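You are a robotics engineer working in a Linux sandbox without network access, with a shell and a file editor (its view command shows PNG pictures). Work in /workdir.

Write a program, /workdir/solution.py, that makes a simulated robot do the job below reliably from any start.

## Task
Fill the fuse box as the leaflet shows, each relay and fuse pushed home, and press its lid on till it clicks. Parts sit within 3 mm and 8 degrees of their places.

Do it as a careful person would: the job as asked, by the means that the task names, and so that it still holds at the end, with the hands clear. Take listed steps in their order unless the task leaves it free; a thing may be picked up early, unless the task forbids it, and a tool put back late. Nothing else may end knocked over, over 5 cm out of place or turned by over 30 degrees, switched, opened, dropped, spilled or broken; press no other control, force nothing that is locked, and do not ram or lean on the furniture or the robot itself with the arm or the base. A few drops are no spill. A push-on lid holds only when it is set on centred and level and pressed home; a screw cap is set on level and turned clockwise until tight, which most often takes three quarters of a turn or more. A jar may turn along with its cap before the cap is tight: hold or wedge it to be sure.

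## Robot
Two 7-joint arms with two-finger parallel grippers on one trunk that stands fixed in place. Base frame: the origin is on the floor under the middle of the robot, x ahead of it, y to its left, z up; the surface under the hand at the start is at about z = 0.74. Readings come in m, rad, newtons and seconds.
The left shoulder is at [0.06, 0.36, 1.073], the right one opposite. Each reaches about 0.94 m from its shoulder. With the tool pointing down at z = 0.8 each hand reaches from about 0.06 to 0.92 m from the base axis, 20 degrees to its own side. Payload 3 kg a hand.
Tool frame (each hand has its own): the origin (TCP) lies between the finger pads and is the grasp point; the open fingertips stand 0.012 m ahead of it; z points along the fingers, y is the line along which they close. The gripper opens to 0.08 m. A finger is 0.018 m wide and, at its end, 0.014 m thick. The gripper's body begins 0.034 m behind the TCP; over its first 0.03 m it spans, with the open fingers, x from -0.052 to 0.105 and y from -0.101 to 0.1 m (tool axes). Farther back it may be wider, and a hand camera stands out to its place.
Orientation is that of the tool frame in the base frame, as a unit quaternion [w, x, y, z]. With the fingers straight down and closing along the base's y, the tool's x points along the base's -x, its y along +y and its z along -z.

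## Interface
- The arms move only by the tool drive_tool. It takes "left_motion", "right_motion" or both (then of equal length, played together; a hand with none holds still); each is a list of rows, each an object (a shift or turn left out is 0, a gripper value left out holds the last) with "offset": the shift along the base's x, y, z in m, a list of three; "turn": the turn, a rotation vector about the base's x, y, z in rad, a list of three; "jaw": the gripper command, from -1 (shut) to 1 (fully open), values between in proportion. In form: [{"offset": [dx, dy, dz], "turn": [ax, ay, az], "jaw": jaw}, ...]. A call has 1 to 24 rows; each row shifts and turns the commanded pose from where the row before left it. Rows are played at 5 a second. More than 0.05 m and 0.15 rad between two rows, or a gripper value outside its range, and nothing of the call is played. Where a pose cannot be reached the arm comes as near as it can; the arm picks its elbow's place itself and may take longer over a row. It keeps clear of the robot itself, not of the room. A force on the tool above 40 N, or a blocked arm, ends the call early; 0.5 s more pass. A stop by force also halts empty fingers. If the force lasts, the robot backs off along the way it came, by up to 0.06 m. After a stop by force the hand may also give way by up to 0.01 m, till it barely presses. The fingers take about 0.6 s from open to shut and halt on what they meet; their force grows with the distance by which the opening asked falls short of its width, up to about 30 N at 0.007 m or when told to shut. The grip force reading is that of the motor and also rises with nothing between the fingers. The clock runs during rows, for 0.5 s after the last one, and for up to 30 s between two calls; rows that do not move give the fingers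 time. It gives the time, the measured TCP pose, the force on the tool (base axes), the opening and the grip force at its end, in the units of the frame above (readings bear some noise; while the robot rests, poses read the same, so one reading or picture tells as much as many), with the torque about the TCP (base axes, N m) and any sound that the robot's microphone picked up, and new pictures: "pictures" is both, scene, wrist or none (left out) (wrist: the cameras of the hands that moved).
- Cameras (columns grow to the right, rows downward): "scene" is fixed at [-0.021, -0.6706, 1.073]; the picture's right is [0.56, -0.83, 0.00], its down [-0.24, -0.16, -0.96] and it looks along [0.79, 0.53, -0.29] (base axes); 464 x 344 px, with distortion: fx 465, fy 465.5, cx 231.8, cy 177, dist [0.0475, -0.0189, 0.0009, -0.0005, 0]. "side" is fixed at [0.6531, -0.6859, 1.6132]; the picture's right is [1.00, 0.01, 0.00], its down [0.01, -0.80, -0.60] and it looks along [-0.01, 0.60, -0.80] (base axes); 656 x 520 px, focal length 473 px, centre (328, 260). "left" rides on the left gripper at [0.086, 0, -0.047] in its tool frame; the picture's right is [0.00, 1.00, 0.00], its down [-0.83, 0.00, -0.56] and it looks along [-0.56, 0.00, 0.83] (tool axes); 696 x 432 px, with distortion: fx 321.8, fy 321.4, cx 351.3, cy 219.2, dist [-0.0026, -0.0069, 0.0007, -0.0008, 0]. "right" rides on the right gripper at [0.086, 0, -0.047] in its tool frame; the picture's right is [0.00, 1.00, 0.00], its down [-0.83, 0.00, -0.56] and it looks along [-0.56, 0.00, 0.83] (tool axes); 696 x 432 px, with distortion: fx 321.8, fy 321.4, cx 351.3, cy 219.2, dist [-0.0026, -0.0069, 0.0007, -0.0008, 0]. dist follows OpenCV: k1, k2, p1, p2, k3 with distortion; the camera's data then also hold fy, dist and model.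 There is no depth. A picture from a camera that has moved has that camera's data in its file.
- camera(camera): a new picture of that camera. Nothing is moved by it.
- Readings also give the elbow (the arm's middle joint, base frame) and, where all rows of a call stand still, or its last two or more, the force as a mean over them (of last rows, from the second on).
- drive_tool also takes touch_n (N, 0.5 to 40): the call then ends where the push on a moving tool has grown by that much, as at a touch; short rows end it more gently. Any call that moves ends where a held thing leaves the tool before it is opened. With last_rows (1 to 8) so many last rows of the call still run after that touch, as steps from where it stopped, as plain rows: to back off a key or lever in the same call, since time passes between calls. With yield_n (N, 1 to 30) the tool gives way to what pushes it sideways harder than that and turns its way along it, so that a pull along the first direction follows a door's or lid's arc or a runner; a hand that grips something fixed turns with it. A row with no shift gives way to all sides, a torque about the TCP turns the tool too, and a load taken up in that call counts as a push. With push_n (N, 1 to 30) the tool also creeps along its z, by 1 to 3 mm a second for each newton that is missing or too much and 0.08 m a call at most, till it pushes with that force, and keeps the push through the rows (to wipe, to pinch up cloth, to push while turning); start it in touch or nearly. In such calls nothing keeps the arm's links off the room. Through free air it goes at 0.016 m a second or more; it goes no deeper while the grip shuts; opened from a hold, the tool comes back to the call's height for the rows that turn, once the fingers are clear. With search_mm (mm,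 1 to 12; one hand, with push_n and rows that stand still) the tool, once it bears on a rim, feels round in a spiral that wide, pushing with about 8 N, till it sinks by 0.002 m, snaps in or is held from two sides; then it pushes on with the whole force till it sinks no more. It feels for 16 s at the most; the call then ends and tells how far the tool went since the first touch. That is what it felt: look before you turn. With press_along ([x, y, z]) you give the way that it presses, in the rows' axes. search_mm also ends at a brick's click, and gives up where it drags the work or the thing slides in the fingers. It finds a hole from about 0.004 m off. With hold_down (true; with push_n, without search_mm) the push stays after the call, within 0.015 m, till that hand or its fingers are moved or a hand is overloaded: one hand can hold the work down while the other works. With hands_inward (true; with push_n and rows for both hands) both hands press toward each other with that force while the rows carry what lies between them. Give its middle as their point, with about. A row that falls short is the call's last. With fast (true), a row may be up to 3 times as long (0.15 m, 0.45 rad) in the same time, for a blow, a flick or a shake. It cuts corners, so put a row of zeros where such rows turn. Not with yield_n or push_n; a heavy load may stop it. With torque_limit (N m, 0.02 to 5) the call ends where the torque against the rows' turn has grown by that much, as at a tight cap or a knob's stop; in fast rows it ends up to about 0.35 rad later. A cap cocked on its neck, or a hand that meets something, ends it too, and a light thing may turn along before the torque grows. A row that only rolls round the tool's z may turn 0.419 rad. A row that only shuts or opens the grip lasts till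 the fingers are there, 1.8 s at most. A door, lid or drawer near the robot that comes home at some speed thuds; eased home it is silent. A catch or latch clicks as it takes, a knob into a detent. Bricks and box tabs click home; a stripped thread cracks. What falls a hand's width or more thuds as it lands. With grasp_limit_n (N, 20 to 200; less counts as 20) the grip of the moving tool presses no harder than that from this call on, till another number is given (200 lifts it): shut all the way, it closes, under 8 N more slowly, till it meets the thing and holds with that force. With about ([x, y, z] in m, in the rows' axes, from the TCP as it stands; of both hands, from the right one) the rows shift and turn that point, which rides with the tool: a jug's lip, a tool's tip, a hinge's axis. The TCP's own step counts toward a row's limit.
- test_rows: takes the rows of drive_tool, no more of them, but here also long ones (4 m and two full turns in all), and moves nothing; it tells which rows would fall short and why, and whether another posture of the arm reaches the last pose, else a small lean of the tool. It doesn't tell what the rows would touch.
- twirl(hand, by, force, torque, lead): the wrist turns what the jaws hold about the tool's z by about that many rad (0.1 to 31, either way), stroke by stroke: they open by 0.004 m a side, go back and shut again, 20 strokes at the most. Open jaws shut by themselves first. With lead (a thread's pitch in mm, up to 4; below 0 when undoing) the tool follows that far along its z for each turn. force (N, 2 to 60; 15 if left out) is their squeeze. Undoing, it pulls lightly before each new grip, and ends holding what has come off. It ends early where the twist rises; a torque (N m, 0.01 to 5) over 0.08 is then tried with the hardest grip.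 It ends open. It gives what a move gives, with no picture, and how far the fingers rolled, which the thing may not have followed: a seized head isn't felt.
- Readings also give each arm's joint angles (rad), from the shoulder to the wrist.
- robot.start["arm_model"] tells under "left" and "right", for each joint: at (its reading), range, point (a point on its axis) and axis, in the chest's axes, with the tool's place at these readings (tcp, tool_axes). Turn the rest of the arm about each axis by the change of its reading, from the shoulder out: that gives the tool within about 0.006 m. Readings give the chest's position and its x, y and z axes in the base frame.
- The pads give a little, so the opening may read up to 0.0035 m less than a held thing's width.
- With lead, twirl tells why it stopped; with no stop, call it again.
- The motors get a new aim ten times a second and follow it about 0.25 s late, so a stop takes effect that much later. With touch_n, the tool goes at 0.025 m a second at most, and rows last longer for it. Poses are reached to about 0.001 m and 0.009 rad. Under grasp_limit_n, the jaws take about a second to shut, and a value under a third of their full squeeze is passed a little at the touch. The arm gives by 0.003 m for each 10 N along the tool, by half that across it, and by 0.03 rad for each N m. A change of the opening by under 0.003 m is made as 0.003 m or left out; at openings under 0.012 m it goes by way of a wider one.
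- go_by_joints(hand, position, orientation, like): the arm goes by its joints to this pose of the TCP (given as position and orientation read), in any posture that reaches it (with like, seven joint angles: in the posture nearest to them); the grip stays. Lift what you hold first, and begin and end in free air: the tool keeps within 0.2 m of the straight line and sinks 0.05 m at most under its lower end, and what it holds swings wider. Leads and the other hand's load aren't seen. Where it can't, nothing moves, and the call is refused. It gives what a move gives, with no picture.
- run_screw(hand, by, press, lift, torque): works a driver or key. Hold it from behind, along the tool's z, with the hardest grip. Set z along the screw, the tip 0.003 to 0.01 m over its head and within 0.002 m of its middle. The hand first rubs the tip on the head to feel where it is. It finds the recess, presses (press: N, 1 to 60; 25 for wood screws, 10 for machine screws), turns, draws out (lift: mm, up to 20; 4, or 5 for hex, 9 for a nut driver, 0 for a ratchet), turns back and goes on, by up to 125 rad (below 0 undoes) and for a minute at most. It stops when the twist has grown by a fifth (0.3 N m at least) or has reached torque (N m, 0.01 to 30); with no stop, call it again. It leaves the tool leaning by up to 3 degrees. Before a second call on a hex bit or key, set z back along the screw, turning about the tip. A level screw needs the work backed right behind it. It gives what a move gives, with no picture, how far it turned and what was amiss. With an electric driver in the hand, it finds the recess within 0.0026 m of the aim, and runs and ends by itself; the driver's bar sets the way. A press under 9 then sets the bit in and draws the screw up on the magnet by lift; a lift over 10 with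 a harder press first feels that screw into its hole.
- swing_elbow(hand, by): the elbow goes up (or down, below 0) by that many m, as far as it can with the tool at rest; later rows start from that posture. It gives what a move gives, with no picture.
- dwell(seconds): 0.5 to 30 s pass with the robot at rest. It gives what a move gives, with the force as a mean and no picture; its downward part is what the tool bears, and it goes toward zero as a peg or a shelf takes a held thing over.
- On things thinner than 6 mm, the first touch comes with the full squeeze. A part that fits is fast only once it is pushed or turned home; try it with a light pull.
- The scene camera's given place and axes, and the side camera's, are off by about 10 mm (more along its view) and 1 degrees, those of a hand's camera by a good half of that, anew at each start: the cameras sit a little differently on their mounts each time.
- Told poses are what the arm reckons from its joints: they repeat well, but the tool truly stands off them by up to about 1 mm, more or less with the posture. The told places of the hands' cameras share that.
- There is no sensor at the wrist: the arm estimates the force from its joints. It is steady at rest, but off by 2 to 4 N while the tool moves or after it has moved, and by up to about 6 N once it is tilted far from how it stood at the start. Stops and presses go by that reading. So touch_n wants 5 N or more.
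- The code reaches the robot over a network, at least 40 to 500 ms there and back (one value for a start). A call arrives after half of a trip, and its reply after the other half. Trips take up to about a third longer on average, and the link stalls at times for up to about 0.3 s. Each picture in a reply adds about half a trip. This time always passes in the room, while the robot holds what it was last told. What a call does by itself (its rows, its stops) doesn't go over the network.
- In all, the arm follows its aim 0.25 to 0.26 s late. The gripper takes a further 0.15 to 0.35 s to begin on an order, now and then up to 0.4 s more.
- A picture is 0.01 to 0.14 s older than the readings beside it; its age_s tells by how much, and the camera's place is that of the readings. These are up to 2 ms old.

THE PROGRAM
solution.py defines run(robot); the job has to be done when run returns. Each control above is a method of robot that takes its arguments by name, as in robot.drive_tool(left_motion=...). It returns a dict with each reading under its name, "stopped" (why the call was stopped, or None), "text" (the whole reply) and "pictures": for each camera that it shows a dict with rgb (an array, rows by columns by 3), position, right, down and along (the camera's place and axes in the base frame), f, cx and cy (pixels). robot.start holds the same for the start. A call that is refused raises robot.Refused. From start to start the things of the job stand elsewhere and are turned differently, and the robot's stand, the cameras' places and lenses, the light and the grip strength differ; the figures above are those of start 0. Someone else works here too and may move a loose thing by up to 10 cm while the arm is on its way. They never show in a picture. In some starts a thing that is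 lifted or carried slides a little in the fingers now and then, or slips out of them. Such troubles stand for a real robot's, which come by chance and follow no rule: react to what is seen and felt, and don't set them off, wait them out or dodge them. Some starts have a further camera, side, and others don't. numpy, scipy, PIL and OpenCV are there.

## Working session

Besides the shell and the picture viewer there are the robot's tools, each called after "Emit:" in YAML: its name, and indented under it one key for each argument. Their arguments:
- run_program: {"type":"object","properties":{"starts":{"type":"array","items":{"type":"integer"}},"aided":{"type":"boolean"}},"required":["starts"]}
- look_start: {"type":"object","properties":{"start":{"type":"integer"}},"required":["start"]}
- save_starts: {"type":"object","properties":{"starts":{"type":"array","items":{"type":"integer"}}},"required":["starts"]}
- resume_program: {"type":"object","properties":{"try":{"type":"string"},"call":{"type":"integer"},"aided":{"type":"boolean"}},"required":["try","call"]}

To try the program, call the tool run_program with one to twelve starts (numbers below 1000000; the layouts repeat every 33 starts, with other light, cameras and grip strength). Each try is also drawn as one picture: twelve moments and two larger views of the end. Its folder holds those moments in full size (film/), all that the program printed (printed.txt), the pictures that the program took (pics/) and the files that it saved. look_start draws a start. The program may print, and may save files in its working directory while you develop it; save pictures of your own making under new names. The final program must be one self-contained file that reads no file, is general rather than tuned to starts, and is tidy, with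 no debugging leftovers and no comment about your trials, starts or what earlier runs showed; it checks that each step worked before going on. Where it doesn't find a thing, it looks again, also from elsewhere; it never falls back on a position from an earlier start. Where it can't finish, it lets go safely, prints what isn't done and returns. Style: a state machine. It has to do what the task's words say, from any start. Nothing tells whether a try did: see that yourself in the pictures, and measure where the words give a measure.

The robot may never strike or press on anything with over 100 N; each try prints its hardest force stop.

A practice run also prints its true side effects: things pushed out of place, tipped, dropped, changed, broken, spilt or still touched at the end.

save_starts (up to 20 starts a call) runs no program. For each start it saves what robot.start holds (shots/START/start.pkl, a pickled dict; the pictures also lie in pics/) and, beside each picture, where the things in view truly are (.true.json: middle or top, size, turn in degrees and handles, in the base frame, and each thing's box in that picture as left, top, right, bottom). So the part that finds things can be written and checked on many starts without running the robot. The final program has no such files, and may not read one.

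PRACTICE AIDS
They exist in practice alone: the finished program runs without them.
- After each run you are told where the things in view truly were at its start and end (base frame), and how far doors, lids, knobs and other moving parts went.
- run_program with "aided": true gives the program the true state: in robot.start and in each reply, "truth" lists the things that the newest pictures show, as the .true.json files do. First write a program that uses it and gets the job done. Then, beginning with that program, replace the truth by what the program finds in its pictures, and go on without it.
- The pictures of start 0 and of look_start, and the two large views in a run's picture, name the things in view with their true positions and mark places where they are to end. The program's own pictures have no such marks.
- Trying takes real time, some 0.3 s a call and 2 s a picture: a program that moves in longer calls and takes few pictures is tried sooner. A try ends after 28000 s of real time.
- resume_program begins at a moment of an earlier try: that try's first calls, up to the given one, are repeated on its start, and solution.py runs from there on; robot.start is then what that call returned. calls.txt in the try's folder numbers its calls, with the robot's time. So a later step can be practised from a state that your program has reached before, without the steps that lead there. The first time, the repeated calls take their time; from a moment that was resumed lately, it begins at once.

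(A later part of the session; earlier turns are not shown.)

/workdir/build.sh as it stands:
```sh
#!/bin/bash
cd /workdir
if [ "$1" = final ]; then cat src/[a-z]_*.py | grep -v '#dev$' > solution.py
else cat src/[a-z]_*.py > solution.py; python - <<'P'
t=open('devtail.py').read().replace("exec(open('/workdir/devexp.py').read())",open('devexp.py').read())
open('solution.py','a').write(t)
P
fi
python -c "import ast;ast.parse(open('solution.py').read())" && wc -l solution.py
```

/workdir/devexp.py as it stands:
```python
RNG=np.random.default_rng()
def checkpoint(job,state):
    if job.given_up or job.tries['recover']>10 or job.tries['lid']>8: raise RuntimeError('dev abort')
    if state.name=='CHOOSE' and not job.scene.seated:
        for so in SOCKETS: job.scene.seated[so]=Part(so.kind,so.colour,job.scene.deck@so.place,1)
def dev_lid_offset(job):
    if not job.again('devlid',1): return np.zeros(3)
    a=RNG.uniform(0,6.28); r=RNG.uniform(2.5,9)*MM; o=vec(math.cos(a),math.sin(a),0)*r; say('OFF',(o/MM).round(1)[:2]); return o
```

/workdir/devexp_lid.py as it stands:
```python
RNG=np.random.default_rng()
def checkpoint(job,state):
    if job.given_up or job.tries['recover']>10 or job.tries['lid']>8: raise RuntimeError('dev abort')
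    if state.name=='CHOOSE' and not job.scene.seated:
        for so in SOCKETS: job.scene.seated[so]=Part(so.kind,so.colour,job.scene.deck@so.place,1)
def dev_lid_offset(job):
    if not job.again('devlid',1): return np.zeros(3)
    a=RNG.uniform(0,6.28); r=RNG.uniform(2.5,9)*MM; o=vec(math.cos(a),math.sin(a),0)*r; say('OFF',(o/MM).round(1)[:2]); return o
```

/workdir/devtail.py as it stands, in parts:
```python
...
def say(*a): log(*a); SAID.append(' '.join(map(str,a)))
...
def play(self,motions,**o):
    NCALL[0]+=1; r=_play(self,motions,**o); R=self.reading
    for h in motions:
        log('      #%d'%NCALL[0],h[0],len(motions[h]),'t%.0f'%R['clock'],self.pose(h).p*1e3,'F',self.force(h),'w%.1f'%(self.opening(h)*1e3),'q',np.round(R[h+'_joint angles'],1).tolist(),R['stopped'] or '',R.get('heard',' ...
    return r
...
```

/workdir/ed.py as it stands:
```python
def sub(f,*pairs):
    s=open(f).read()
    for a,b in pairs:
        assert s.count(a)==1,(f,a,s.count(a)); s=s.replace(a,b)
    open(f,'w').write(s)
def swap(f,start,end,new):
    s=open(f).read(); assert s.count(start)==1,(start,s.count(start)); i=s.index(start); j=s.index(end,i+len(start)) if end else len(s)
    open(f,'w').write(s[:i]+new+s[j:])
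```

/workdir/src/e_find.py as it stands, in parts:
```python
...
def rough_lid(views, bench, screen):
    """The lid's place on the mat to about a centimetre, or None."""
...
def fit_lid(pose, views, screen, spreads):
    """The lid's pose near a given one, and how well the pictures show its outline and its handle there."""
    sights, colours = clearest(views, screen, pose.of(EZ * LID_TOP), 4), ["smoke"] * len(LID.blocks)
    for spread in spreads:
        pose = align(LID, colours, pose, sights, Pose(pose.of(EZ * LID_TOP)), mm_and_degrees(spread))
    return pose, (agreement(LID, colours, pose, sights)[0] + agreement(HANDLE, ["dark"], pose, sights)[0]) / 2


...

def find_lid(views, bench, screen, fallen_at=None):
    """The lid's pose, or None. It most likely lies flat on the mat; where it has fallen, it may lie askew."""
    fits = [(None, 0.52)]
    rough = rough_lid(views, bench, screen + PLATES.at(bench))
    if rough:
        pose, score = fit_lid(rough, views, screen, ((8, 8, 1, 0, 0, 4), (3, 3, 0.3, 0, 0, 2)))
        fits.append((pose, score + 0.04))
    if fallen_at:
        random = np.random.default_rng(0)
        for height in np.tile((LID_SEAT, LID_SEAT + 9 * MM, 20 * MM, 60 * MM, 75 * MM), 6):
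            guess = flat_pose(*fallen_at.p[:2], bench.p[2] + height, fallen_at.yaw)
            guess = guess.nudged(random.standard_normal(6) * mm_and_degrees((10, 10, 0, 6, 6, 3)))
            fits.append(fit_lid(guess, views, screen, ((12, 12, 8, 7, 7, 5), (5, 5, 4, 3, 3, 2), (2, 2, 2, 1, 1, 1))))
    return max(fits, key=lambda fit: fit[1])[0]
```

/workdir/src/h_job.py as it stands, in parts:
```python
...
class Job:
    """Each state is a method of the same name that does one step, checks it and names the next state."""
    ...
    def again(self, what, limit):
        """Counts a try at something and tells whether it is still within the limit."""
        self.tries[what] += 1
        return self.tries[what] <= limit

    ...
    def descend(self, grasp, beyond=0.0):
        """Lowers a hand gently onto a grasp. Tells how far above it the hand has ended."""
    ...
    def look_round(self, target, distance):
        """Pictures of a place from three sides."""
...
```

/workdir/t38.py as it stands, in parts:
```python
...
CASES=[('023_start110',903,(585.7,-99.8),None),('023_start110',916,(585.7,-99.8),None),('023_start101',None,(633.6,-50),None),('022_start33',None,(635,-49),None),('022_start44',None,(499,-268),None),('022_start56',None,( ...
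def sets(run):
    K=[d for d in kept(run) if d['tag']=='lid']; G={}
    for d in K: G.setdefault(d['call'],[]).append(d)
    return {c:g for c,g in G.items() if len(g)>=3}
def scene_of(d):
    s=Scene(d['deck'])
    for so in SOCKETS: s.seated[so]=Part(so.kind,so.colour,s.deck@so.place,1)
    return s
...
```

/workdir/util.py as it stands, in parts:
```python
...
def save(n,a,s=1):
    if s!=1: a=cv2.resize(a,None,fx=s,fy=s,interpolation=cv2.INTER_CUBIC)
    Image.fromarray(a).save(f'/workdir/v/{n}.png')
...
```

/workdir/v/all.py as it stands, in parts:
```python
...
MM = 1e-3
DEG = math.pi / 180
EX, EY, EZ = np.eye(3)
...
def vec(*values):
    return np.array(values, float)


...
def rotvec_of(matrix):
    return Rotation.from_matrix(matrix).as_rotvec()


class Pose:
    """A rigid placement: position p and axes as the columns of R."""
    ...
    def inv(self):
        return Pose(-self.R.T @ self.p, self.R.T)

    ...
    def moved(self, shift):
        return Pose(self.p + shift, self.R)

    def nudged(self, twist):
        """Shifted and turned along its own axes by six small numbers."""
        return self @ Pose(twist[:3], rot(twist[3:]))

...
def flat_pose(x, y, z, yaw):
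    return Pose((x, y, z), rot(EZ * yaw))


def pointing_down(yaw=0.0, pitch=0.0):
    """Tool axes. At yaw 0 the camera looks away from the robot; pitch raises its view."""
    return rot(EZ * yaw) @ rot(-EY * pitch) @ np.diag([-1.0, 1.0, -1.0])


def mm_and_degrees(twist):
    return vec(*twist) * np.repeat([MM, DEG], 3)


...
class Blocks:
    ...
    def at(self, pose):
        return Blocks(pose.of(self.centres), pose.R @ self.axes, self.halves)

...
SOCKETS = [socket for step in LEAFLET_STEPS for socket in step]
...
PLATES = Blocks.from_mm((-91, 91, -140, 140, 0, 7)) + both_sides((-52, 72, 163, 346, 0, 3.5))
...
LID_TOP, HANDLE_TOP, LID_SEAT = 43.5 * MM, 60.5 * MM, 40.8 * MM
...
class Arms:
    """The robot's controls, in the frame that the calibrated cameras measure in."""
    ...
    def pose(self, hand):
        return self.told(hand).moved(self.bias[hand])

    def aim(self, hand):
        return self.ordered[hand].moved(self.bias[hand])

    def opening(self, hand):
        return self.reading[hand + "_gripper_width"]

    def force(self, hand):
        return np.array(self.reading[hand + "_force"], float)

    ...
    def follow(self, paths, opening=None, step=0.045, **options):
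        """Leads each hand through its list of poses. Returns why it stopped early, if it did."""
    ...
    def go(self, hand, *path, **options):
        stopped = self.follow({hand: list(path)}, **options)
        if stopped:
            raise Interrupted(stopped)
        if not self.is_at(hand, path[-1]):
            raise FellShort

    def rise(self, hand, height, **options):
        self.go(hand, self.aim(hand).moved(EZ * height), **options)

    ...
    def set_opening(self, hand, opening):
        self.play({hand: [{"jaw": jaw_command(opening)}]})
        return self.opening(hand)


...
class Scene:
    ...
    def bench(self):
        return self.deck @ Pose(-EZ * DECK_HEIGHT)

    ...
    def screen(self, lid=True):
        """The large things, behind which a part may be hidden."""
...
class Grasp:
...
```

View /workdir/v/a.png

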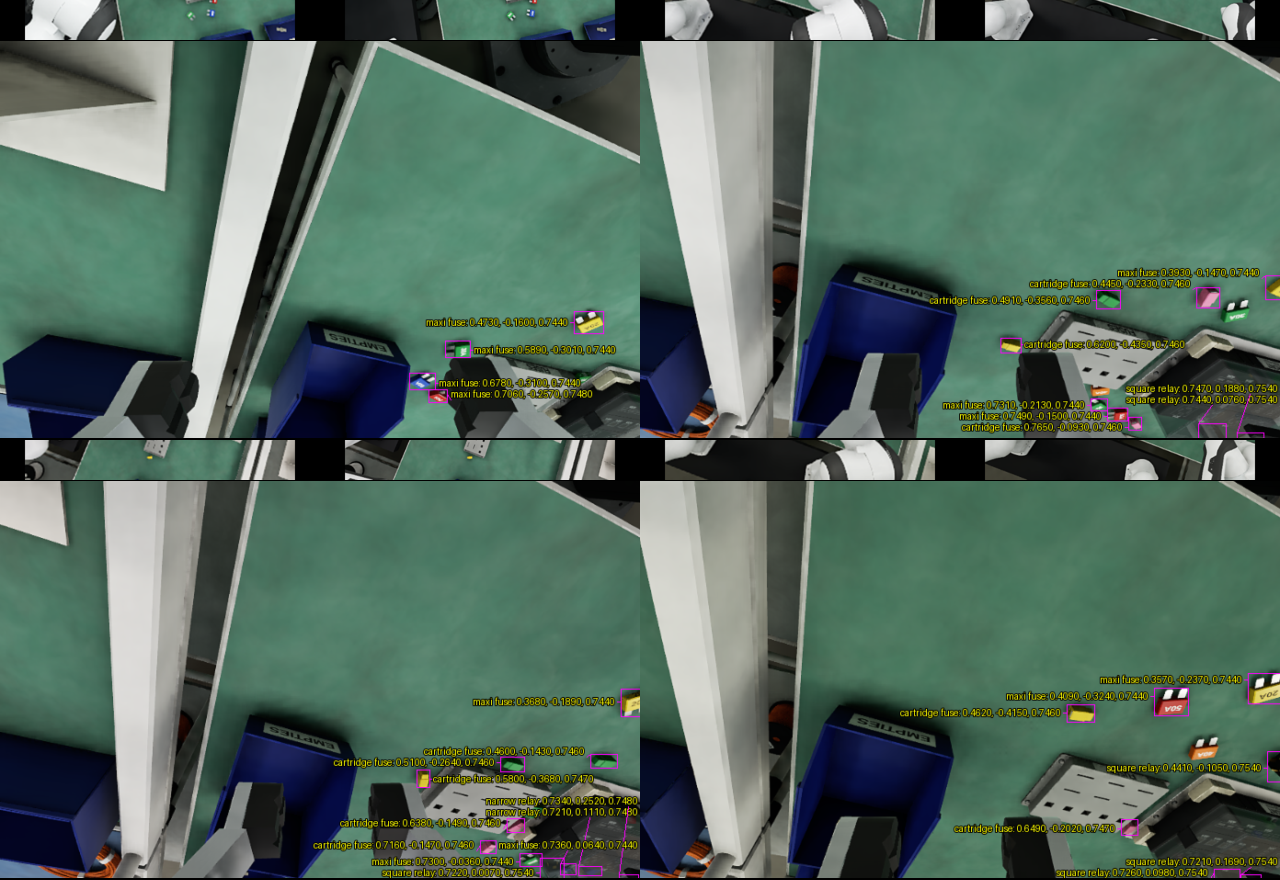

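```bash
cd /workdir && for r in 26 3 6; do awk '/== SET_LID/{f=1} f' runs/024_start$r/log.txt | sed -E 's/ q \[[^]]*\]//; s/; the commanded pose (is now the measured one|now lies.*got)//' | grep -B7 "^LID True" | cut -c1-170; done; cat >> devexp_lid.py <<'E'
_leave=Job.leave
def leave(self):
    s=self.scene; self.look_round(vec(*s.deck.p[:2],s.floor+LID_TOP),.25)
    P=find_lid(self.views,s.bench,s.screen(lid=False),s.bench@Pose(EZ*LID_SEAT)); Q=s.bench.inv()@P
    say('FINAL',(Q.p/MM).round(1),(rotvec_of(Q.R)/DEG).round(1))
    h='right'; g=s.bench@flat_pose(0,0,LID_SEAT,0)@Pose((0,0,LID_TOP+15*MM),pointing_down(90*DEG))
    self.descend(Grasp(h,g,.01,.03,True,0)); self.arms.set_opening(h,0); f0=self.arms.force(h)[2]; F=[]
    for _ in range(3):
        self.arms.follow({h:[self.arms.aim(h).moved(EZ*1.2*MM)]}); F.append(round(self.arms.force(h)[2]-f0,1))
    say('PULL',F,round((self.arms.pose(h).p[2]-g.p[2])/MM,1)); self.arms.follow({h:[g]}); self.arms.set_opening(h,.03); self.arms.rise(h,.06)
    return _leave(self)
Job.leave=leave
def dev_lid_offset(job):
    if not job.again('devlid',1): return np.zeros(3)
    o=vec(-4.5,RNG.uniform(-4,4),0)*MM; say('OFF',(o/MM).round(1)[:2]); return o
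E
cp devexp_lid.py devexp.py; ./build.sh
```

```text
      #65 r 1 t139 [630.1 103.5 860.7] F [-0.400 2.2 -0.800] w69.6  
      #66 r 1 t140 [628.9 103.2 862.0] F [0.200 1.100 -1.9] w69.6  
      #67 r 1 t141 [630.2 102.8 861.2] F [0.0 1.400 -1.200] w69.6  
      #68 r 1 t142 [629.2 102.8 862.9] F [1.5 2.4 -3.2] w69.6  
      #69 r 7 t143 [629.6 103.2 855.2] F [1.200 1.100 0.400] w69.6 stopped in row 5 (right hand): the force on the tool changed by as much as was asked 
LIDPROUD 13.2
      #70 r 5 t148 [632.9 100.6 844.9] F [0.400 1.000 -1.9] w69.6 stopped in row 5 (right hand): it sank and bears again, or is held from two sides snap
LID True [3.2 -2.1 2.9]
      #102 r 1 t188 [584.3 -49.7 898.4] F [-1.200 0.400 -0.700] w11.5  
      #104 r 13 t191 [584.5 -50.4 861.3] F [1.300 0.900 -1.300] w11.5  
      #105 r 1 t192 [584.7 -50.3 858.1] F [2.5 1.000 -1.200] w11.5  
      #106 r 1 t193 [584.4 -49.5 858.9] F [1.400 0.900 -2.4] w11.5  
      #107 r 7 t195 [584.4 -49.1 845.2] F [0.600 0.0 -0.500] w11.5 stopped in row 7 (right hand): the force on the tool changed by as much as was asked 
LIDPROUD 5.3
      #108 r 5 t203 [583.9 -49.9 843.9] F [-2.5 2.0 -1.8] w11.5 stopped in row 5 (right hand): it sank and bears again, or is held from two sides snap
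LID True [-0.900 -0.100 4.0]
      #87 r 7 t196 [581.8 4.0 900.7] F [-1.400 1.100 -2.6] w11.7  
      #89 r 13 t199 [581.8 5.1 864.6] F [-0.300 1.200 -2.3] w11.7  
      #90 r 1 t200 [581.4 4.5 860.4] F [-0.100 0.400 -2.4] w11.7  
      #91 r 1 t201 [581.4 4.5 860.5] F [-0.200 0.400 -2.4] w11.7  
      #92 r 7 t202 [582.5 4.7 853.4] F [-0.200 0.100 -2.5] w11.7 stopped in row 5 (right hand): the force on the tool changed by as much as was asked 
LIDPROUD 12.6
      #93 r 5 t207 [584.3 0.696 844.1] F [-1.200 1.8 -2.6] w11.7 stopped in row 5 (right hand): it sank and bears again, or is held from two sides snap
LID True [2.2 -4.1 3.3]
2295 solution.py
```

Emit:
run_program:
  starts: [26,6,13]

```text
start 26: the program ran to its end; ended at 186 s after 89 calls; force stops 0; side effects: none; picture: runs/025_start26/film.png
truly, at the start (base frame, m): square relay middle [0.446, 0.306, 0.754], turned 18.0 degrees; square relay middle [0.826, 0.268, 0.754], turned -167.0 degrees; square relay middle [0.765, 0.299, 0.754], turned 104.0 degrees; square relay middle [0.463, 0.159, 0.754], turned -24.0 degrees; narrow relay middle [0.829, 0.147, 0.748], turned 14.0 degrees; narrow relay middle [0.742, 0.438, 0.748], turned -94.0 degrees; narrow relay middle [0.528, 0.286, 0.748], turned 176.0 degrees; cartridge fuse middle [0.836, 0.059, 0.746], turned 68.0 degrees; cartridge fuse middle [0.801, -0.026, 0.746], turned -83.0 degrees; cartridge fuse middle [0.777, 0.135, 0.746], turned 123.0 degrees; cartridge fuse middle [0.755, 0.013, 0.746], turned -79.0 degrees; cartridge fuse middle [0.498, 0.101, 0.746], turned 90.0 degrees; maxi fuse middle [0.706, -0.257, 0.748], turned -22.0 degrees; maxi fuse middle [0.473, -0.16, 0.744], turned -119.0 degrees; maxi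 fuse middle [0.589, -0.301, 0.744], turned -59.0 degrees; maxi fuse middle [0.678, -0.31, 0.744], turned 155.0 degrees
truly, at the end (base frame, m): square relay middle [0.446, 0.306, 0.754], turned 18.0 degrees; square relay middle [0.826, 0.268, 0.754], turned -167.0 degrees; square relay middle [0.765, 0.299, 0.754], turned 104.0 degrees; square relay middle [0.463, 0.159, 0.754], turned -24.0 degrees; narrow relay middle [0.829, 0.147, 0.748], turned 14.0 degrees; narrow relay middle [0.742, 0.438, 0.748], turned -94.0 degrees; narrow relay middle [0.528, 0.286, 0.748], turned 176.0 degrees; cartridge fuse middle [0.836, 0.059, 0.746], turned 68.0 degrees; cartridge fuse middle [0.801, -0.026, 0.746], turned -83.0 degrees; cartridge fuse middle [0.777, 0.135, 0.746], turned 123.0 degrees; cartridge fuse middle [0.755, 0.013, 0.746], turned -79.0 degrees; cartridge fuse middle [0.498, 0.101, 0.746], turned 90.0 degrees; maxi fuse middle [0.706, -0.257, 0.748], turned -22.0 degrees; maxi fuse middle [0.473, -0.16, 0.744], turned -119.0 degrees; maxi fuse middle [0.589, -0.301, 0.744], turned -59.0 degrees; maxi fuse middle [0.678, -0.31, 0.744], turned 155.0 degrees
All parts are pushed home and the lid is on.
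seated 18 snaps 1 clock 186.2 real 403 OFF [-4.5 -2.8]; LIDPROUD 6.4; LID True [3.7 2.1 -3.5]; FINAL [-3.4 -3.0 45.6] [0.100 2.2 -0.200]; PULL [np.float64(-4.2), np.float64(-4.8), np.float64(-10.9)] 0.1

start 6: the program ran to its end; ended at 201 s after 99 calls; force stops 0; side effects: none; picture: runs/025_start6/film.png
truly, at the start (base frame, m): square relay middle [0.346, 0.258, 0.754], turned 40.0 degrees; square relay middle [0.722, 0.007, 0.754], turned -136.0 degrees; square relay middle [0.498, 0.414, 0.754], turned 75.0 degrees; square relay middle [0.476, 0.237, 0.754], turned 59.0 degrees; narrow relay middle [0.721, 0.111, 0.748], turned -101.0 degrees; narrow relay middle [0.681, 0.38, 0.748], turned 49.0 degrees; narrow relay middle [0.734, 0.252, 0.748], turned 27.0 degrees; cartridge fuse middle [0.638, -0.149, 0.746], turned 171.0 degrees; cartridge fuse middle [0.46, -0.143, 0.746], turned -78.0 degrees; cartridge fuse middle [0.58, -0.368, 0.747], turned -66.0 degrees; cartridge fuse middle [0.716, -0.147, 0.746], turned 179.0 degrees; cartridge fuse middle [0.51, -0.264, 0.746], turned -88.0 degrees; maxi fuse middle [0.445, 0.017, 0.744], turned -125.0 degrees; maxi fuse middle [0.368, -0.189, 0.744], turned 44.0 degrees; maxi fuse middle [0.73, -0.036, 0.744], turned -108.0 degrees; maxi fuse middle [0.736, 0.064, 0.744], turned 176.0 degrees
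truly, at the end (base frame, m): square relay middle [0.346, 0.258, 0.754], turned 40.0 degrees; square relay middle [0.722, 0.007, 0.754], turned -136.0 degrees; square relay middle [0.498, 0.414, 0.754], turned 75.0 degrees; square relay middle [0.476, 0.237, 0.754], turned 59.0 degrees; narrow relay middle [0.721, 0.111, 0.748], turned -101.0 degrees; narrow relay middle [0.681, 0.38, 0.748], turned 49.0 degrees; narrow relay middle [0.734, 0.252, 0.748], turned 27.0 degrees; cartridge fuse middle [0.638, -0.149, 0.746], turned 171.0 degrees; cartridge fuse middle [0.46, -0.143, 0.746], turned -78.0 degrees; cartridge fuse middle [0.58, -0.368, 0.747], turned -66.0 degrees; cartridge fuse middle [0.716, -0.147, 0.746], turned 179.0 degrees; cartridge fuse middle [0.51, -0.264, 0.746], turned -88.0 degrees; maxi fuse middle [0.445, 0.017, 0.744], turned -125.0 degrees; maxi fuse middle [0.368, -0.189, 0.744], turned 44.0 degrees; maxi fuse middle [0.73, -0.036, 0.744], turned -108.0 degrees; maxi fuse middle [0.736, 0.064, 0.744], turned 176.0 degrees
All parts are pushed home and the lid is on.
seated 18 snaps 1 clock 201.3 real 265 OFF [-4.5 0.100]; LID True [3.3 0.500 -1.200]; FINAL [-0.800 0.200 41.1] [0.300 0.400 -0.100]; PULL [np.float64(-2.0), np.float64(-4.9), np.float64(-10.6)] -0.4

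start 13: the program ran to its end; ended at 175 s after 86 calls; force stops 0; side effects: none; picture: runs/025_start13/film.png
truly, at the start (base frame, m): square relay middle [0.713, 0.213, 0.754], turned 52.0 degrees; square relay middle [0.431, 0.033, 0.754], turned -16.0 degrees; square relay middle [0.448, 0.094, 0.754], turned 171.0 degrees; square relay middle [0.685, 0.124, 0.754], turned -171.0 degrees; narrow relay middle [0.721, 0.033, 0.748], turned 62.0 degrees; narrow relay middle [0.617, 0.335, 0.748], turned -122.0 degrees; narrow relay middle [0.742, 0.092, 0.748], turned -153.0 degrees; cartridge fuse middle [0.593, -0.469, 0.746], turned 139.0 degrees; cartridge fuse middle [0.477, -0.45, 0.746], turned 35.0 degrees; cartridge fuse middle [0.39, -0.265, 0.746], turned -33.0 degrees; cartridge fuse middle [0.796, -0.184, 0.746], turned 7.0 degrees; cartridge fuse middle [0.41, -0.158, 0.746], turned 36.0 degrees; maxi fuse middle [0.515, -0.198, 0.747], turned -94.0 degrees; maxi fuse middle [0.754, -0.262, 0.744], turned 100.0 degrees; maxi fuse middle [0.562, -0.201, 0.749], turned 92.0 degrees; maxi fuse middle [0.734, -0.082, 0.744], turned -105.0 degrees
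truly, at the end (base frame, m): square relay middle [0.713, 0.213, 0.754], turned 52.0 degrees; square relay middle [0.431, 0.033, 0.754], turned -16.0 degrees; square relay middle [0.448, 0.094, 0.754], turned 171.0 degrees; square relay middle [0.685, 0.124, 0.754], turned -171.0 degrees; narrow relay middle [0.721, 0.033, 0.748], turned 62.0 degrees; narrow relay middle [0.617, 0.335, 0.748], turned -122.0 degrees; narrow relay middle [0.742, 0.092, 0.748], turned -153.0 degrees; cartridge fuse middle [0.593, -0.469, 0.746], turned 139.0 degrees; cartridge fuse middle [0.477, -0.45, 0.746], turned 35.0 degrees; cartridge fuse middle [0.39, -0.265, 0.746], turned -33.0 degrees; cartridge fuse middle [0.796, -0.184, 0.746], turned 7.0 degrees; cartridge fuse middle [0.41, -0.158, 0.746], turned 36.0 degrees; maxi fuse middle [0.515, -0.198, 0.747], turned -94.0 degrees; maxi fuse middle [0.754, -0.262, 0.744], turned 100.0 degrees; maxi fuse middle [0.562, -0.201, 0.749], turned 92.0 degrees; maxi fuse middle [0.734, -0.082, 0.744], turned -105.0 degrees
All parts are pushed home and the lid is on.
seated 18 snaps 1 clock 175.4 real 244 OFF [-4.5 -2.4]; LIDPROUD 7.5; LID True [3.9 1.7 -2.8]; FINAL [-2.3 3.5 43.7] [0.400 1.5 0.100]; PULL [np.float64(-3.1), np.float64(-5.8), np.float64(-11.0)] -0.2
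```

```bash
cd /workdir && export OMP_NUM_THREADS=1 OPENBLAS_NUM_THREADS=1 && ls runs/025_start26/pics | tail -8; ls runs/025_start13/pics | tail -6; python - <<'E'
from PIL import Image
import glob
ims=[]
for r in('025_start26','025_start13','025_start6'):
    F=sorted(glob.glob(f'runs/{r}/pics/*.png'))[-3:]
    for f in F[:2]: ims.append(Image.open(f).rotate(180).crop((120,70,580,400)).resize((690,495),Image.LANCZOS))
o=Image.new('RGB',(1380,1485))
for i,m in enumerate(ims): o.paste(m,(i%2*690,i//2*495))
o.save('v/a.png')
E
```

```text
078_right.json
078_right.png
090_left.json
090_left.png
092_left.json
092_left.png
095_left.json
095_left.png
086_right.json
086_right.png
089_right.json
089_right.png
091_right.json
091_right.png
```

View /workdir/v/a.png

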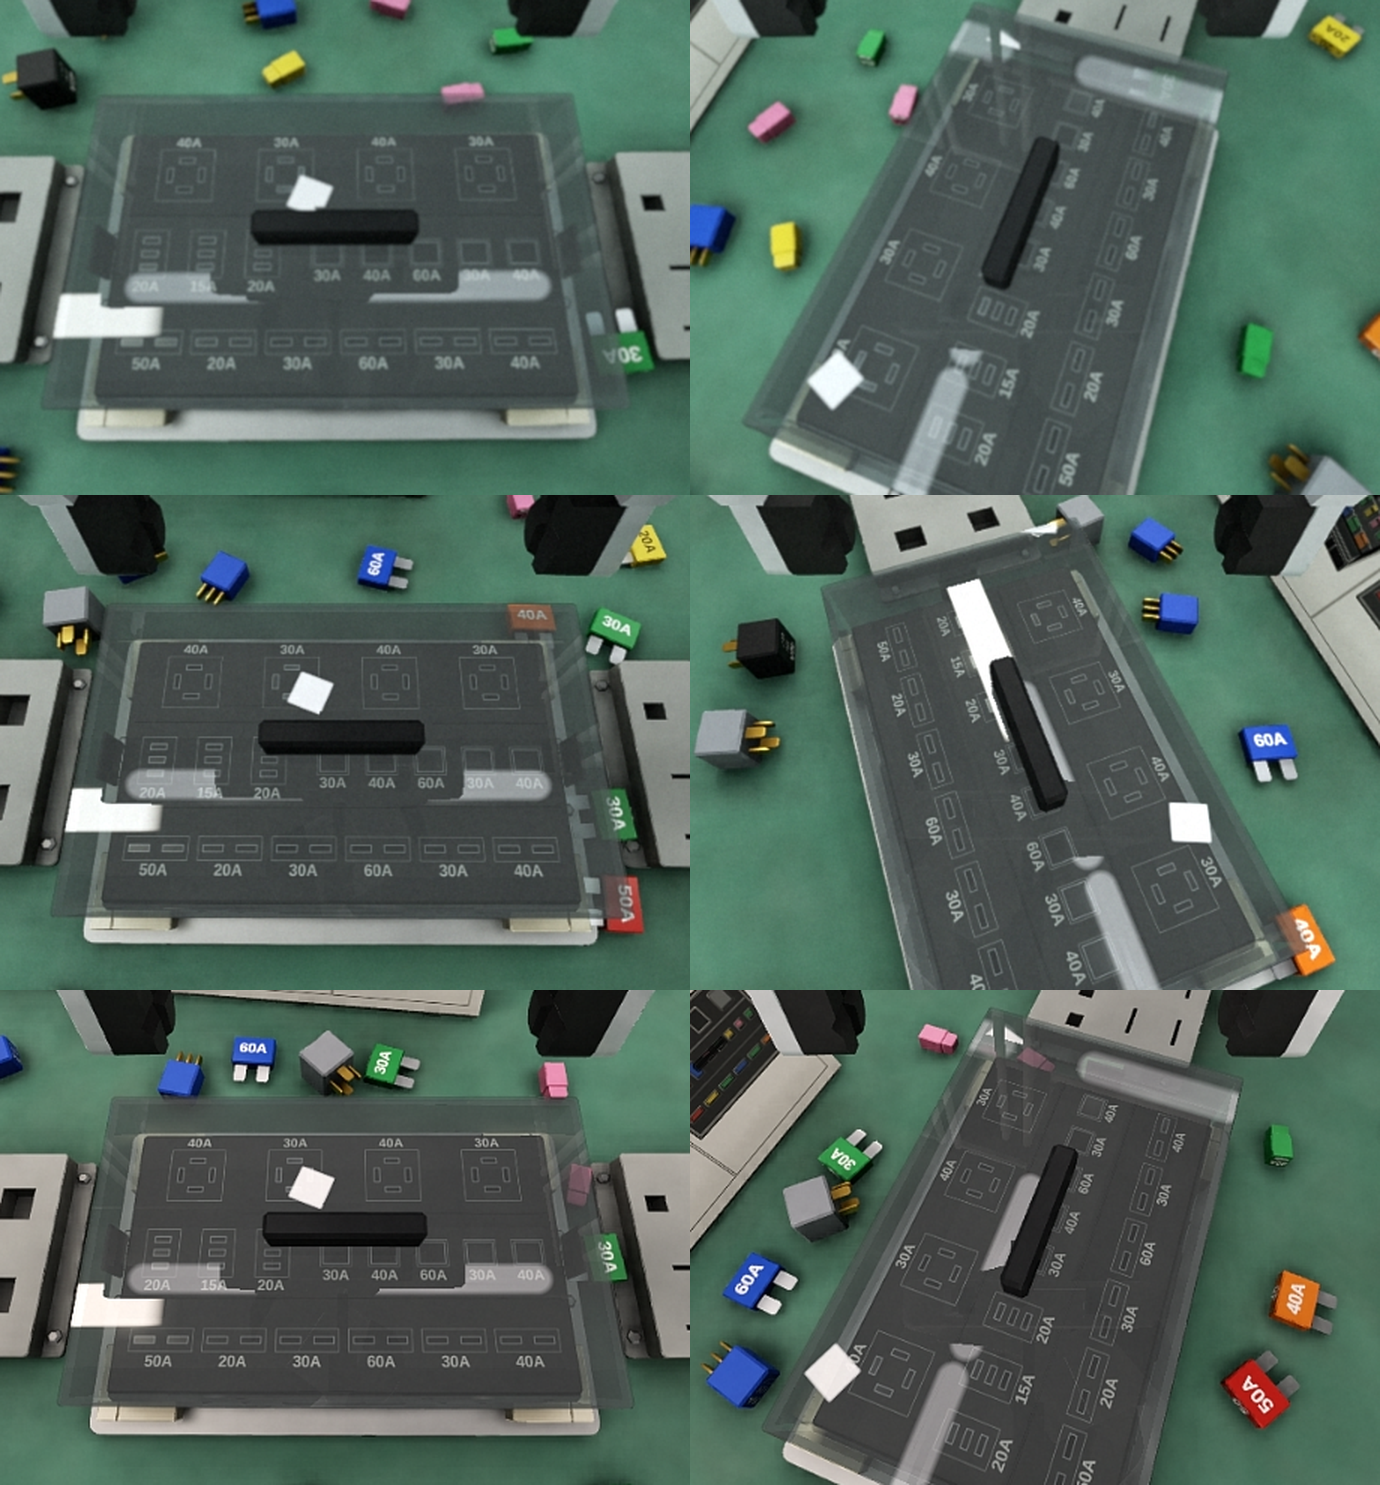

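```bash
cd /workdir && export OMP_NUM_THREADS=1 OPENBLAS_NUM_THREADS=1 && python - <<'E'
from ed import *
swap('src/e_find.py','def find_lid(',None,'''def find_lid(views, bench, screen, left_at=None):
    """The lid's pose, or None. It most likely lies flat on the mat, or on its seat once it has
    been handled; round the place where a hand has left it, it may also lie askew on something."""
    likely, askew = [], []
    rough = rough_lid(views, bench, screen + PLATES.at(bench))
    if rough:
        likely.append(fit_lid(rough, views, screen, ((8, 8, 1, 0, 0, 4), (3, 3, 0.3, 0, 0, 2))))
    if left_at:
        likely.append(fit_lid(bench @ Pose(EZ * LID_SEAT), views, screen, ((0.7, 0.7, 1, 0, 0, 0),)))
        random, spreads = np.random.default_rng(0), ((12, 12, 8, 7, 7, 5), (5, 5, 4, 3, 3, 2), (2, 2, 2, 1, 1, 1))
        for height in np.tile((LID_SEAT, LID_SEAT + 9 * MM, 20 * MM, 60 * MM, 75 * MM), 6):
            guess = flat_pose(*left_at.p[:2], bench.p[2] + height, left_at.yaw)
            guess = guess.nudged(random.standard_normal(6) * mm_and_degrees((10, 10, 0, 6, 6, 3)))
            askew.append(fit_lid(guess, views, screen, spreads))
    fits = [(None, 0.52)] + [(pose, score + 0.04) for pose, score in likely] + askew
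    return max(fits, key=lambda fit: fit[1])[0]
''')
E
cat > devexp_ins.py <<'E'
RNG=np.random.default_rng()
JOB=[None]
def checkpoint(job,state):
    JOB[0]=job
    if job.given_up or job.tries['recover']>16: raise RuntimeError('dev abort')
PERM=[int(i) for i in RNG.permutation(18)]; SLIP=PERM[:4]; OFF=PERM[4:7]
def dev_offset(job):
    i=SOCKETS.index(job.socket)
    if i in OFF and job.again(('off',i),1+(i==OFF[0])):
        a=RNG.uniform(0,6.28); o=vec(math.cos(a),math.sin(a),0)*RNG.uniform(5.5,8)*MM; say('OFF%d'%i,(o/MM).round()[:2]); return o
    return np.zeros(3)
_fi=Arms.feel_in
def fi(self,hand):
    job=JOB[0]
    if job.part and SOCKETS.index(job.socket) in SLIP and job.again(('slip',job.socket),1):
        say('SAB%d'%SOCKETS.index(job.socket))
        self.go(hand,self.aim(hand).moved(vec(*RNG.normal(0,1.5,2),0)*MM))
        self.set_opening(hand,self.opening(hand)+.012); self.play({hand:[{}]*3}); self.rise(hand,.035); self.set_opening(hand,0)
        return False
    return _fi(self,hand)
Arms.feel_in=fi
E
cp devexp_ins.py devexp.py; ./build.sh; python - <<'E'
from t38 import *
for run,call,xy,_ in CASES:
    G=sets(run)
    if call is None: call=[c for c,g in G.items() if g[0]['pose'] and np.linalg.norm(g[0]['pose'].p[:2]-np.array(xy)*MM)<.06][0]
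    g=G[call]; s=scene_of(g[0]); yaw=s.deck.yaw if run[:3]=='023' else g[0]['pose'].yaw
    P=find_lid([d['view'] for d in g],s.bench,s.screen(lid=False),flat_pose(xy[0]*MM,xy[1]*MM,.8,yaw))
    Q=P and s.bench.inv()@P
    print(run,Q and ((Q.p/MM).round(1),(rotvec_of(Q.R)/DEG).round(1)))
E
```

```text
2295 solution.py
023_start110 (array([ 0.2, -0.1, 41.8]), array([0., 0., 0.]))
023_start110 (array([ 0. ,  0.6, 40.8]), array([0., 0., 0.]))
023_start101 None
022_start33 (array([-7.2,  8.1, 48.7]), array([ -6.1, -10.6,   0.3]))
022_start44 (array([ -40.1, -164.2,   46.3]), array([ 13.7,  -6.5, -15.8]))
022_start56 (array([ -86.9, -141.7,   36.1]), array([ 16.3,  -6.6, -43.3]))
```

Emit:
run_program:
  starts: [111,110,4,9]

```text
start 111: the program ran to its end; ended at 784 s after 425 calls; force stops 0; side effects: none; picture: runs/026_start111/film.png
truly, at the start (base frame, m): square relay middle [0.735, 0.193, 0.754], turned -23.0 degrees; square relay middle [0.751, -0.195, 0.754], turned -85.0 degrees; square relay middle [0.751, -0.052, 0.754], turned 90.0 degrees; square relay middle [0.758, 0.022, 0.754], turned 62.0 degrees; narrow relay middle [0.434, 0.287, 0.748], turned 123.0 degrees; narrow relay middle [0.699, -0.026, 0.748], turned -52.0 degrees; narrow relay middle [0.602, 0.309, 0.748], turned -8.0 degrees; cartridge fuse middle [0.479, -0.497, 0.746], turned 115.0 degrees; cartridge fuse middle [0.461, -0.136, 0.746], turned 95.0 degrees; cartridge fuse middle [0.607, -0.445, 0.75], turned -110.0 degrees; cartridge fuse middle [0.499, -0.366, 0.746], turned 68.0 degrees; cartridge fuse middle [0.447, -0.41, 0.746], turned 128.0 degrees; maxi fuse middle [0.711, -0.137, 0.744], turned -54.0 degrees; maxi fuse middle [0.659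, -0.258, 0.748], turned 13.0 degrees; maxi fuse middle [0.424, -0.363, 0.744], turned 174.0 degrees; maxi fuse middle [0.458, -0.283, 0.744], turned -81.0 degrees
truly, at the end (base frame, m): square relay middle [0.629, -0.019, 0.798], turned 180.0 degrees; square relay middle [0.629, -0.181, 0.798], turned 179.0 degrees; square relay middle [0.629, -0.127, 0.798], turned 180.0 degrees; square relay middle [0.629, -0.073, 0.798], turned 180.0 degrees; narrow relay middle [0.585, -0.005, 0.798], turned -1.0 degrees; narrow relay middle [0.585, -0.034, 0.798], turned 0.0 degrees; narrow relay middle [0.381, -0.026, 0.748], turned 28.0 degrees; cartridge fuse middle [0.479, -0.497, 0.746], turned 115.0 degrees; cartridge fuse middle [0.461, -0.136, 0.746], turned 95.0 degrees; cartridge fuse middle [0.601, -0.453, 0.748], turned -104.0 degrees; cartridge fuse middle [0.499, -0.366, 0.746], turned 68.0 degrees; cartridge fuse middle [0.447, -0.41, 0.746], turned 128.0 degrees; maxi fuse middle [0.711, -0.137, 0.744], turned -54.0 degrees; maxi fuse middle [0.659, -0.258, 0.748], turned 13.0 degrees; maxi fuse middle [0.424, -0.363, 0.744], turned 174.0 degrees; maxi fuse middle [0.458, -0.283, 0.744], turned -81.0 degrees
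seated 6 snaps 6 clock 783.9 real 991 DRAG car True [-28.0 -28.0] [-28.0 -27.0] 21; OFF2 [6.0 1.000]; OFF3 [-4.0 -4.0]; SLID 375 0.22; NOHAND 375; FOUND 386 False []; INT SEARCH 387 short; INT SEARCH 389 short; INT SEARCH 391 short; INT SEARCH 393 short; INT SEARCH 395 short; INT SEARCH 397 short; INT SEARCH 399 short; INT SEARCH 401 short; INT SEARCH 403 short; INT SEARCH 405 short; INT SEARCH 407 short; INT SEARCH 409 short; INT SEARCH 411 short; INT SEARCH 413 short; INT SEARCH 415 short; INT SEARCH 417 short; INT SEARCH 419 short; Traceback (most recent call last):
  File "solution.py", line 2293, in run
    try: job.run()
         ~~~~~~~^^
  File "solution.py", line 1663, in run
    checkpoint(self, state)  #dev
    ~~~~~~~~~~^^^^^^^^^^^^^
  File "solution.py", line 2273, in checkpoint
    if job.given_up or job.tries['recover']>16: raise RuntimeError('dev abort')
                                                ^^^^^^^^^^^^^^^^^^^^^^^^^^^^^^^
RuntimeError: dev abort

start 110: the program ran to its end; ended at 2674 s after 1397 calls; force stops 1, the hardest at 42 N; side effects: none; picture: runs/026_start110/film.png
truly, at the start (base frame, m): square relay middle [0.359, 0.032, 0.754], turned 171.0 degrees; square relay middle [0.705, 0.056, 0.754], turned 154.0 degrees; square relay middle [0.702, 0.226, 0.754], turned -9.0 degrees; square relay middle [0.71, -0.116, 0.754], turned -107.0 degrees; narrow relay middle [0.49, 0.202, 0.748], turned 164.0 degrees; narrow relay middle [0.724, -0.058, 0.748], turned -101.0 degrees; narrow relay middle [0.414, 0.058, 0.748], turned -172.0 degrees; cartridge fuse middle [0.498, -0.317, 0.746], turned 26.0 degrees; cartridge fuse middle [0.427, -0.145, 0.746], turned 58.0 degrees; cartridge fuse middle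 [0.463, -0.268, 0.746], turned 52.0 degrees; cartridge fuse middle [0.834, -0.255, 0.746], turned -70.0 degrees; cartridge fuse middle [0.7, -0.242, 0.747], turned -41.0 degrees; maxi fuse middle [0.362, -0.209, 0.744], turned 142.0 degrees; maxi fuse middle [0.497, -0.501, 0.744], turned -116.0 degrees; maxi fuse middle [0.591, -0.256, 0.747], turned 90.0 degrees; maxi fuse middle [0.708, -0.175, 0.744], turned 166.0 degrees
truly, at the end (base frame, m): square relay middle [0.629, -0.019, 0.798], turned 180.0 degrees; square relay middle [0.629, -0.073, 0.798], turned 89.0 degrees; square relay middle [0.629, -0.127, 0.798], turned 90.0 degrees; square relay middle [0.629, -0.181, 0.798], turned -180.0 degrees; narrow relay middle [0.585, -0.063, 0.798], turned 0.0 degrees; narrow relay middle [0.585, -0.034, 0.798], turned 0.0 degrees; narrow relay middle [0.585, -0.005, 0.798], turned 180.0 degrees; cartridge fuse middle [0.585, -0.171, 0.796], turned -180.0 degrees; cartridge fuse middle [0.585, -0.121, 0.796], turned 0.0 degrees; cartridge fuse middle [0.585, -0.146, 0.796], turned 179.0 degrees; cartridge fuse middle [0.585, -0.096, 0.796], turned 180.0 degrees; cartridge fuse middle [0.585, -0.196, 0.796], turned 179.0 degrees; maxi fuse middle [0.541, -0.01, 0.794], turned 180.0 degrees; maxi fuse middle [0.541, -0.046, 0.794], turned 180.0 degrees; maxi fuse middle [0.541, -0.154, 0.794], turned 180.0 degrees; maxi fuse middle [0.541, -0.118, 0.794], turned 180.0 degrees
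All parts are pushed home and the lid is on.
seated 18 snaps 19 clock 2674.4 real 3268 DRAG car True [-56.0 -33.0] [-56.0 -31.0] 24; SAB1; INT INSERT 144 the hand is empty; FOUND 154 False [('grey', 'squ', 0.66, [632, -74, 815], [0.0, -0.0, 1.0])]; SAB2; INT INSERT 264 the hand is empty; FOUND 273 False []; FOUNDALL 309 16 16 16 0.62; BLOCKED 342; BLOCKED 350; EMPTY 360; DRAG max True [-5.0 -19.0] [-5.0 -18.0] 20; DRAG squ True [-35.0 -20.0] [-33.0 -19.0] 20; OFF4 [-4.0 6.0]; OFF6 [-7.0 -1.000]; MISS 626 blue nar [-9.9 -4.2 25.4]; OFF6 [-4.0 6.0]; MISS 647 blue nar [-5.3 2.0 25.7]; FOUNDALL 695 12 12 12 0.74; SAB8; INT INSERT 809 the hand is empty; FOUND 818 False [('green', 'car', 0.82, [570, -126, 797], [1.0, 0.0, 0.0])]; DRAG max True [-130.0 0.0] [-129.0 0.0] 21; SAB16; INT INSERT 1222 the hand is empty; FOUND 1232 False [('green', 'max', 0.73, [545, -153, 814], [-0.0, -0.0, 1.0])]; OFF17 [-5.0 -3.0]; LID True [0.200 0.100 -1.400]

start 4: the program ran to its end; ended at 2212 s after 1185 calls; force stops 0; side effects: none; picture: runs/026_start4/film.png
truly, at the start (base frame, m): square relay middle [0.771, 0.252, 0.754], turned 25.0 degrees; square relay middle [0.788, -0.02, 0.754], turned -17.0 degrees; square relay middle [0.475, 0.297, 0.754], turned -91.0 degrees; square relay middle [0.447, 0.057, 0.754], turned 35.0 degrees; narrow relay middle [0.486, -0.023, 0.748], turned 167.0 degrees; narrow relay middle [0.781, 0.047, 0.748], turned 118.0 degrees; narrow relay middle [0.716, 0.116, 0.748], turned 88.0 degrees; cartridge fuse middle [0.617, -0.463, 0.746], turned 59.0 degrees; cartridge fuse middle [0.416, -0.246, 0.746], turned 131.0 degrees; cartridge fuse middle [0.627, -0.201, 0.752], turned -1.0 degrees; cartridge fuse middle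 [0.742, -0.401, 0.746], turned -112.0 degrees; cartridge fuse middle [0.48, -0.42, 0.746], turned -42.0 degrees; maxi fuse middle [0.493, -0.191, 0.744], turned 159.0 degrees; maxi fuse middle [0.789, -0.14, 0.744], turned 2.0 degrees; maxi fuse middle [0.442, -0.108, 0.744], turned 29.0 degrees; maxi fuse middle [0.45, -0.334, 0.744], turned 143.0 degrees
truly, at the end (base frame, m): square relay middle [0.678, -0.077, 0.798], turned -90.0 degrees; square relay middle [0.678, -0.131, 0.798], turned 0.0 degrees; square relay middle [0.679, 0.031, 0.798], turned -90.0 degrees; square relay middle [0.678, -0.023, 0.798], turned -180.0 degrees; narrow relay middle [0.634, 0.045, 0.798], turned -180.0 degrees; narrow relay middle [0.634, 0.016, 0.798], turned 0.0 degrees; narrow relay middle [0.634, -0.013, 0.798], turned 0.0 degrees; cartridge fuse middle [0.634, -0.121, 0.795], turned 180.0 degrees; cartridge fuse middle [0.634, -0.071, 0.796], turned 180.0 degrees; cartridge fuse middle [0.634, -0.096, 0.796], turned -180.0 degrees; cartridge fuse middle [0.634, -0.046, 0.795], turned 180.0 degrees; cartridge fuse middle [0.634, -0.146, 0.796], turned 179.0 degrees; maxi fuse middle [0.59, 0.04, 0.794], turned 180.0 degrees; maxi fuse middle [0.59, 0.004, 0.794], turned 180.0 degrees; maxi fuse middle [0.59, -0.032, 0.794], turned 180.0 degrees; maxi fuse middle [0.59, -0.068, 0.795], turned 180.0 degrees
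All parts are pushed home and the lid is on.
seated 18 snaps 19 clock 2212.2 real 2585 DRAG max True [5.0 19.0] [5.0 19.0] 20; DRAG max True [10.0 17.0] [11.0 17.0] 20; INT PICK 126 slip; INT HAND_OVER 144 slip; SAB0; INT INSERT 187 the hand is empty; FOUND 197 False [('black', 'squ', 0.6, [679, 31, 815], [-0.0, -0.0, 1.0])]; SAB2; INT INSERT 338 the hand is empty; FOUND 347 False [('black', 'squ', 0.57, [680, -80, 815], [0.0, -0.0, 1.0])]; INT HAND_OVER 439 slip; OFF3 [-3.0 6.0]; OFF4 [6.0 -3.0]; OFF10 [-6.0 -2.0]; SAB13; INT INSERT 875 the hand is empty; FOUND 884 False [('yellow', 'max', 0.97, [612, 4, 795], [1.0, -0.0, -0.0])]; SAB16; INT INSERT 1030 the hand is empty; LID True [-0.700 0.300 -2.7]

start 9: the program ran to its end; ended at 2715 s after 1339 calls; force stops 0; side effects: none; picture: runs/026_start9/film.png
truly, at the start (base frame, m): square relay middle [0.535, 0.147, 0.754], turned 104.0 degrees; square relay middle [0.792, 0.185, 0.754], turned 99.0 degrees; square relay middle [0.596, 0.373, 0.754], turned 68.0 degrees; square relay middle [0.715, 0.357, 0.754], turned -146.0 degrees; narrow relay middle [0.784, 0.101, 0.748], turned 65.0 degrees; narrow relay middle [0.561, 0.245, 0.748], turned 38.0 degrees; narrow relay middle [0.465, 0.149, 0.748], turned 114.0 degrees; cartridge fuse middle [0.555, -0.405, 0.746], turned -96.0 degrees; cartridge fuse middle [0.489, 0.031, 0.746], turned -33.0 degrees; cartridge fuse middle [0.513, -0.36, 0.746], turned -5.0 degrees; cartridge fuse middle [0.764, -0.391, 0.746], turned -102.0 degrees; cartridge fuse middle [0.758, -0.281, 0.746], turned 67.0 degrees; maxi fuse middle [0.63, -0.2, 0.749], turned -107.0 degrees; maxi fuse middle [0.812, -0.062, 0.744], turned -122.0 degrees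; maxi fuse middle [0.771, -0.476, 0.744], turned 72.0 degrees; maxi fuse middle [0.537, -0.277, 0.744], turned -31.0 degrees
truly, at the end (base frame, m): square relay middle [0.679, -0.078, 0.798], turned -180.0 degrees; square relay middle [0.679, -0.024, 0.798], turned 91.0 degrees; square relay middle [0.679, 0.031, 0.798], turned -180.0 degrees; square relay middle [0.679, -0.132, 0.798], turned 90.0 degrees; narrow relay middle [0.635, -0.013, 0.798], turned 0.0 degrees; narrow relay middle [0.635, 0.016, 0.798], turned 0.0 degrees; narrow relay middle [0.635, 0.044, 0.798], turned 0.0 degrees; cartridge fuse middle [0.635, -0.047, 0.796], turned -180.0 degrees; cartridge fuse middle [0.635, -0.072, 0.796], turned -180.0 degrees; cartridge fuse middle [0.635, -0.097, 0.796], turned -179.0 degrees; cartridge fuse middle [0.635, -0.122, 0.795], turned 180.0 degrees; cartridge fuse middle [0.635, -0.147, 0.795], turned -180.0 degrees; maxi fuse middle [0.591, 0.039, 0.794], turned -180.0 degrees; maxi fuse middle [0.591, 0.003, 0.794], turned -180.0 degrees; maxi fuse middle [0.591, -0.105, 0.794], turned -180.0 degrees; maxi fuse middle [0.591, -0.069, 0.794], turned 0.0 degrees
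All parts are pushed home and the lid is on.
seated 18 snaps 19 clock 2714.6 real 3217 DRAG max True [-10.0 17.0] [-9.0 16.0] 20; DRAG nar True [-10.0 17.0] [-9.0 16.0] 20; SAB0; INT INSERT 112 the hand is empty; FOUND 122 False [('black', 'squ', 0.59, [684, 34, 805], [1.0, 0.0, -0.0])]; SLID 139 0.12; MISS 172 black squ [-1.400 -2.7 14.8]; MISS 195 black squ [-1.8 -1.6 13.5]; FOUND 207 False [('black', 'squ', 0.64, [438, 1, 753], [0.0, 0.0, -1.0])]; FOUNDALL 243 18 18 18 0.68; INT PICK 273 slip; SLID 304 0.22; SAB1; INT INSERT 360 the hand is empty; FOUND 369 False [('grey', 'squ', 0.73, [680, -25, 815], [-0.0, 0.0, 1.0])]; INT PUT_DOWN 484 slip; SAB3; INT INSERT 551 the hand is empty; FOUND 560 False [('grey', 'squ', 0.7, [678, -135, 815], [0.0, -0.0, 1.0])]; SAB4; INT INSERT 649 the hand is empty; FOUND 659 False [('blue', 'nar', 0.9, [635, 20, 798], [0.0, 1.0, -0.0])]; OFF7 [5.0 4.0]; OFF11 [-3.0 -7.0]; INT HAND_OVER 1111 slip; OFF15 [-6.0 1.000]; DRAG None True [-118.0 -24.0] [-116.0 -24.0] 21; LID True [-0.700 0.300 -0.100]
```

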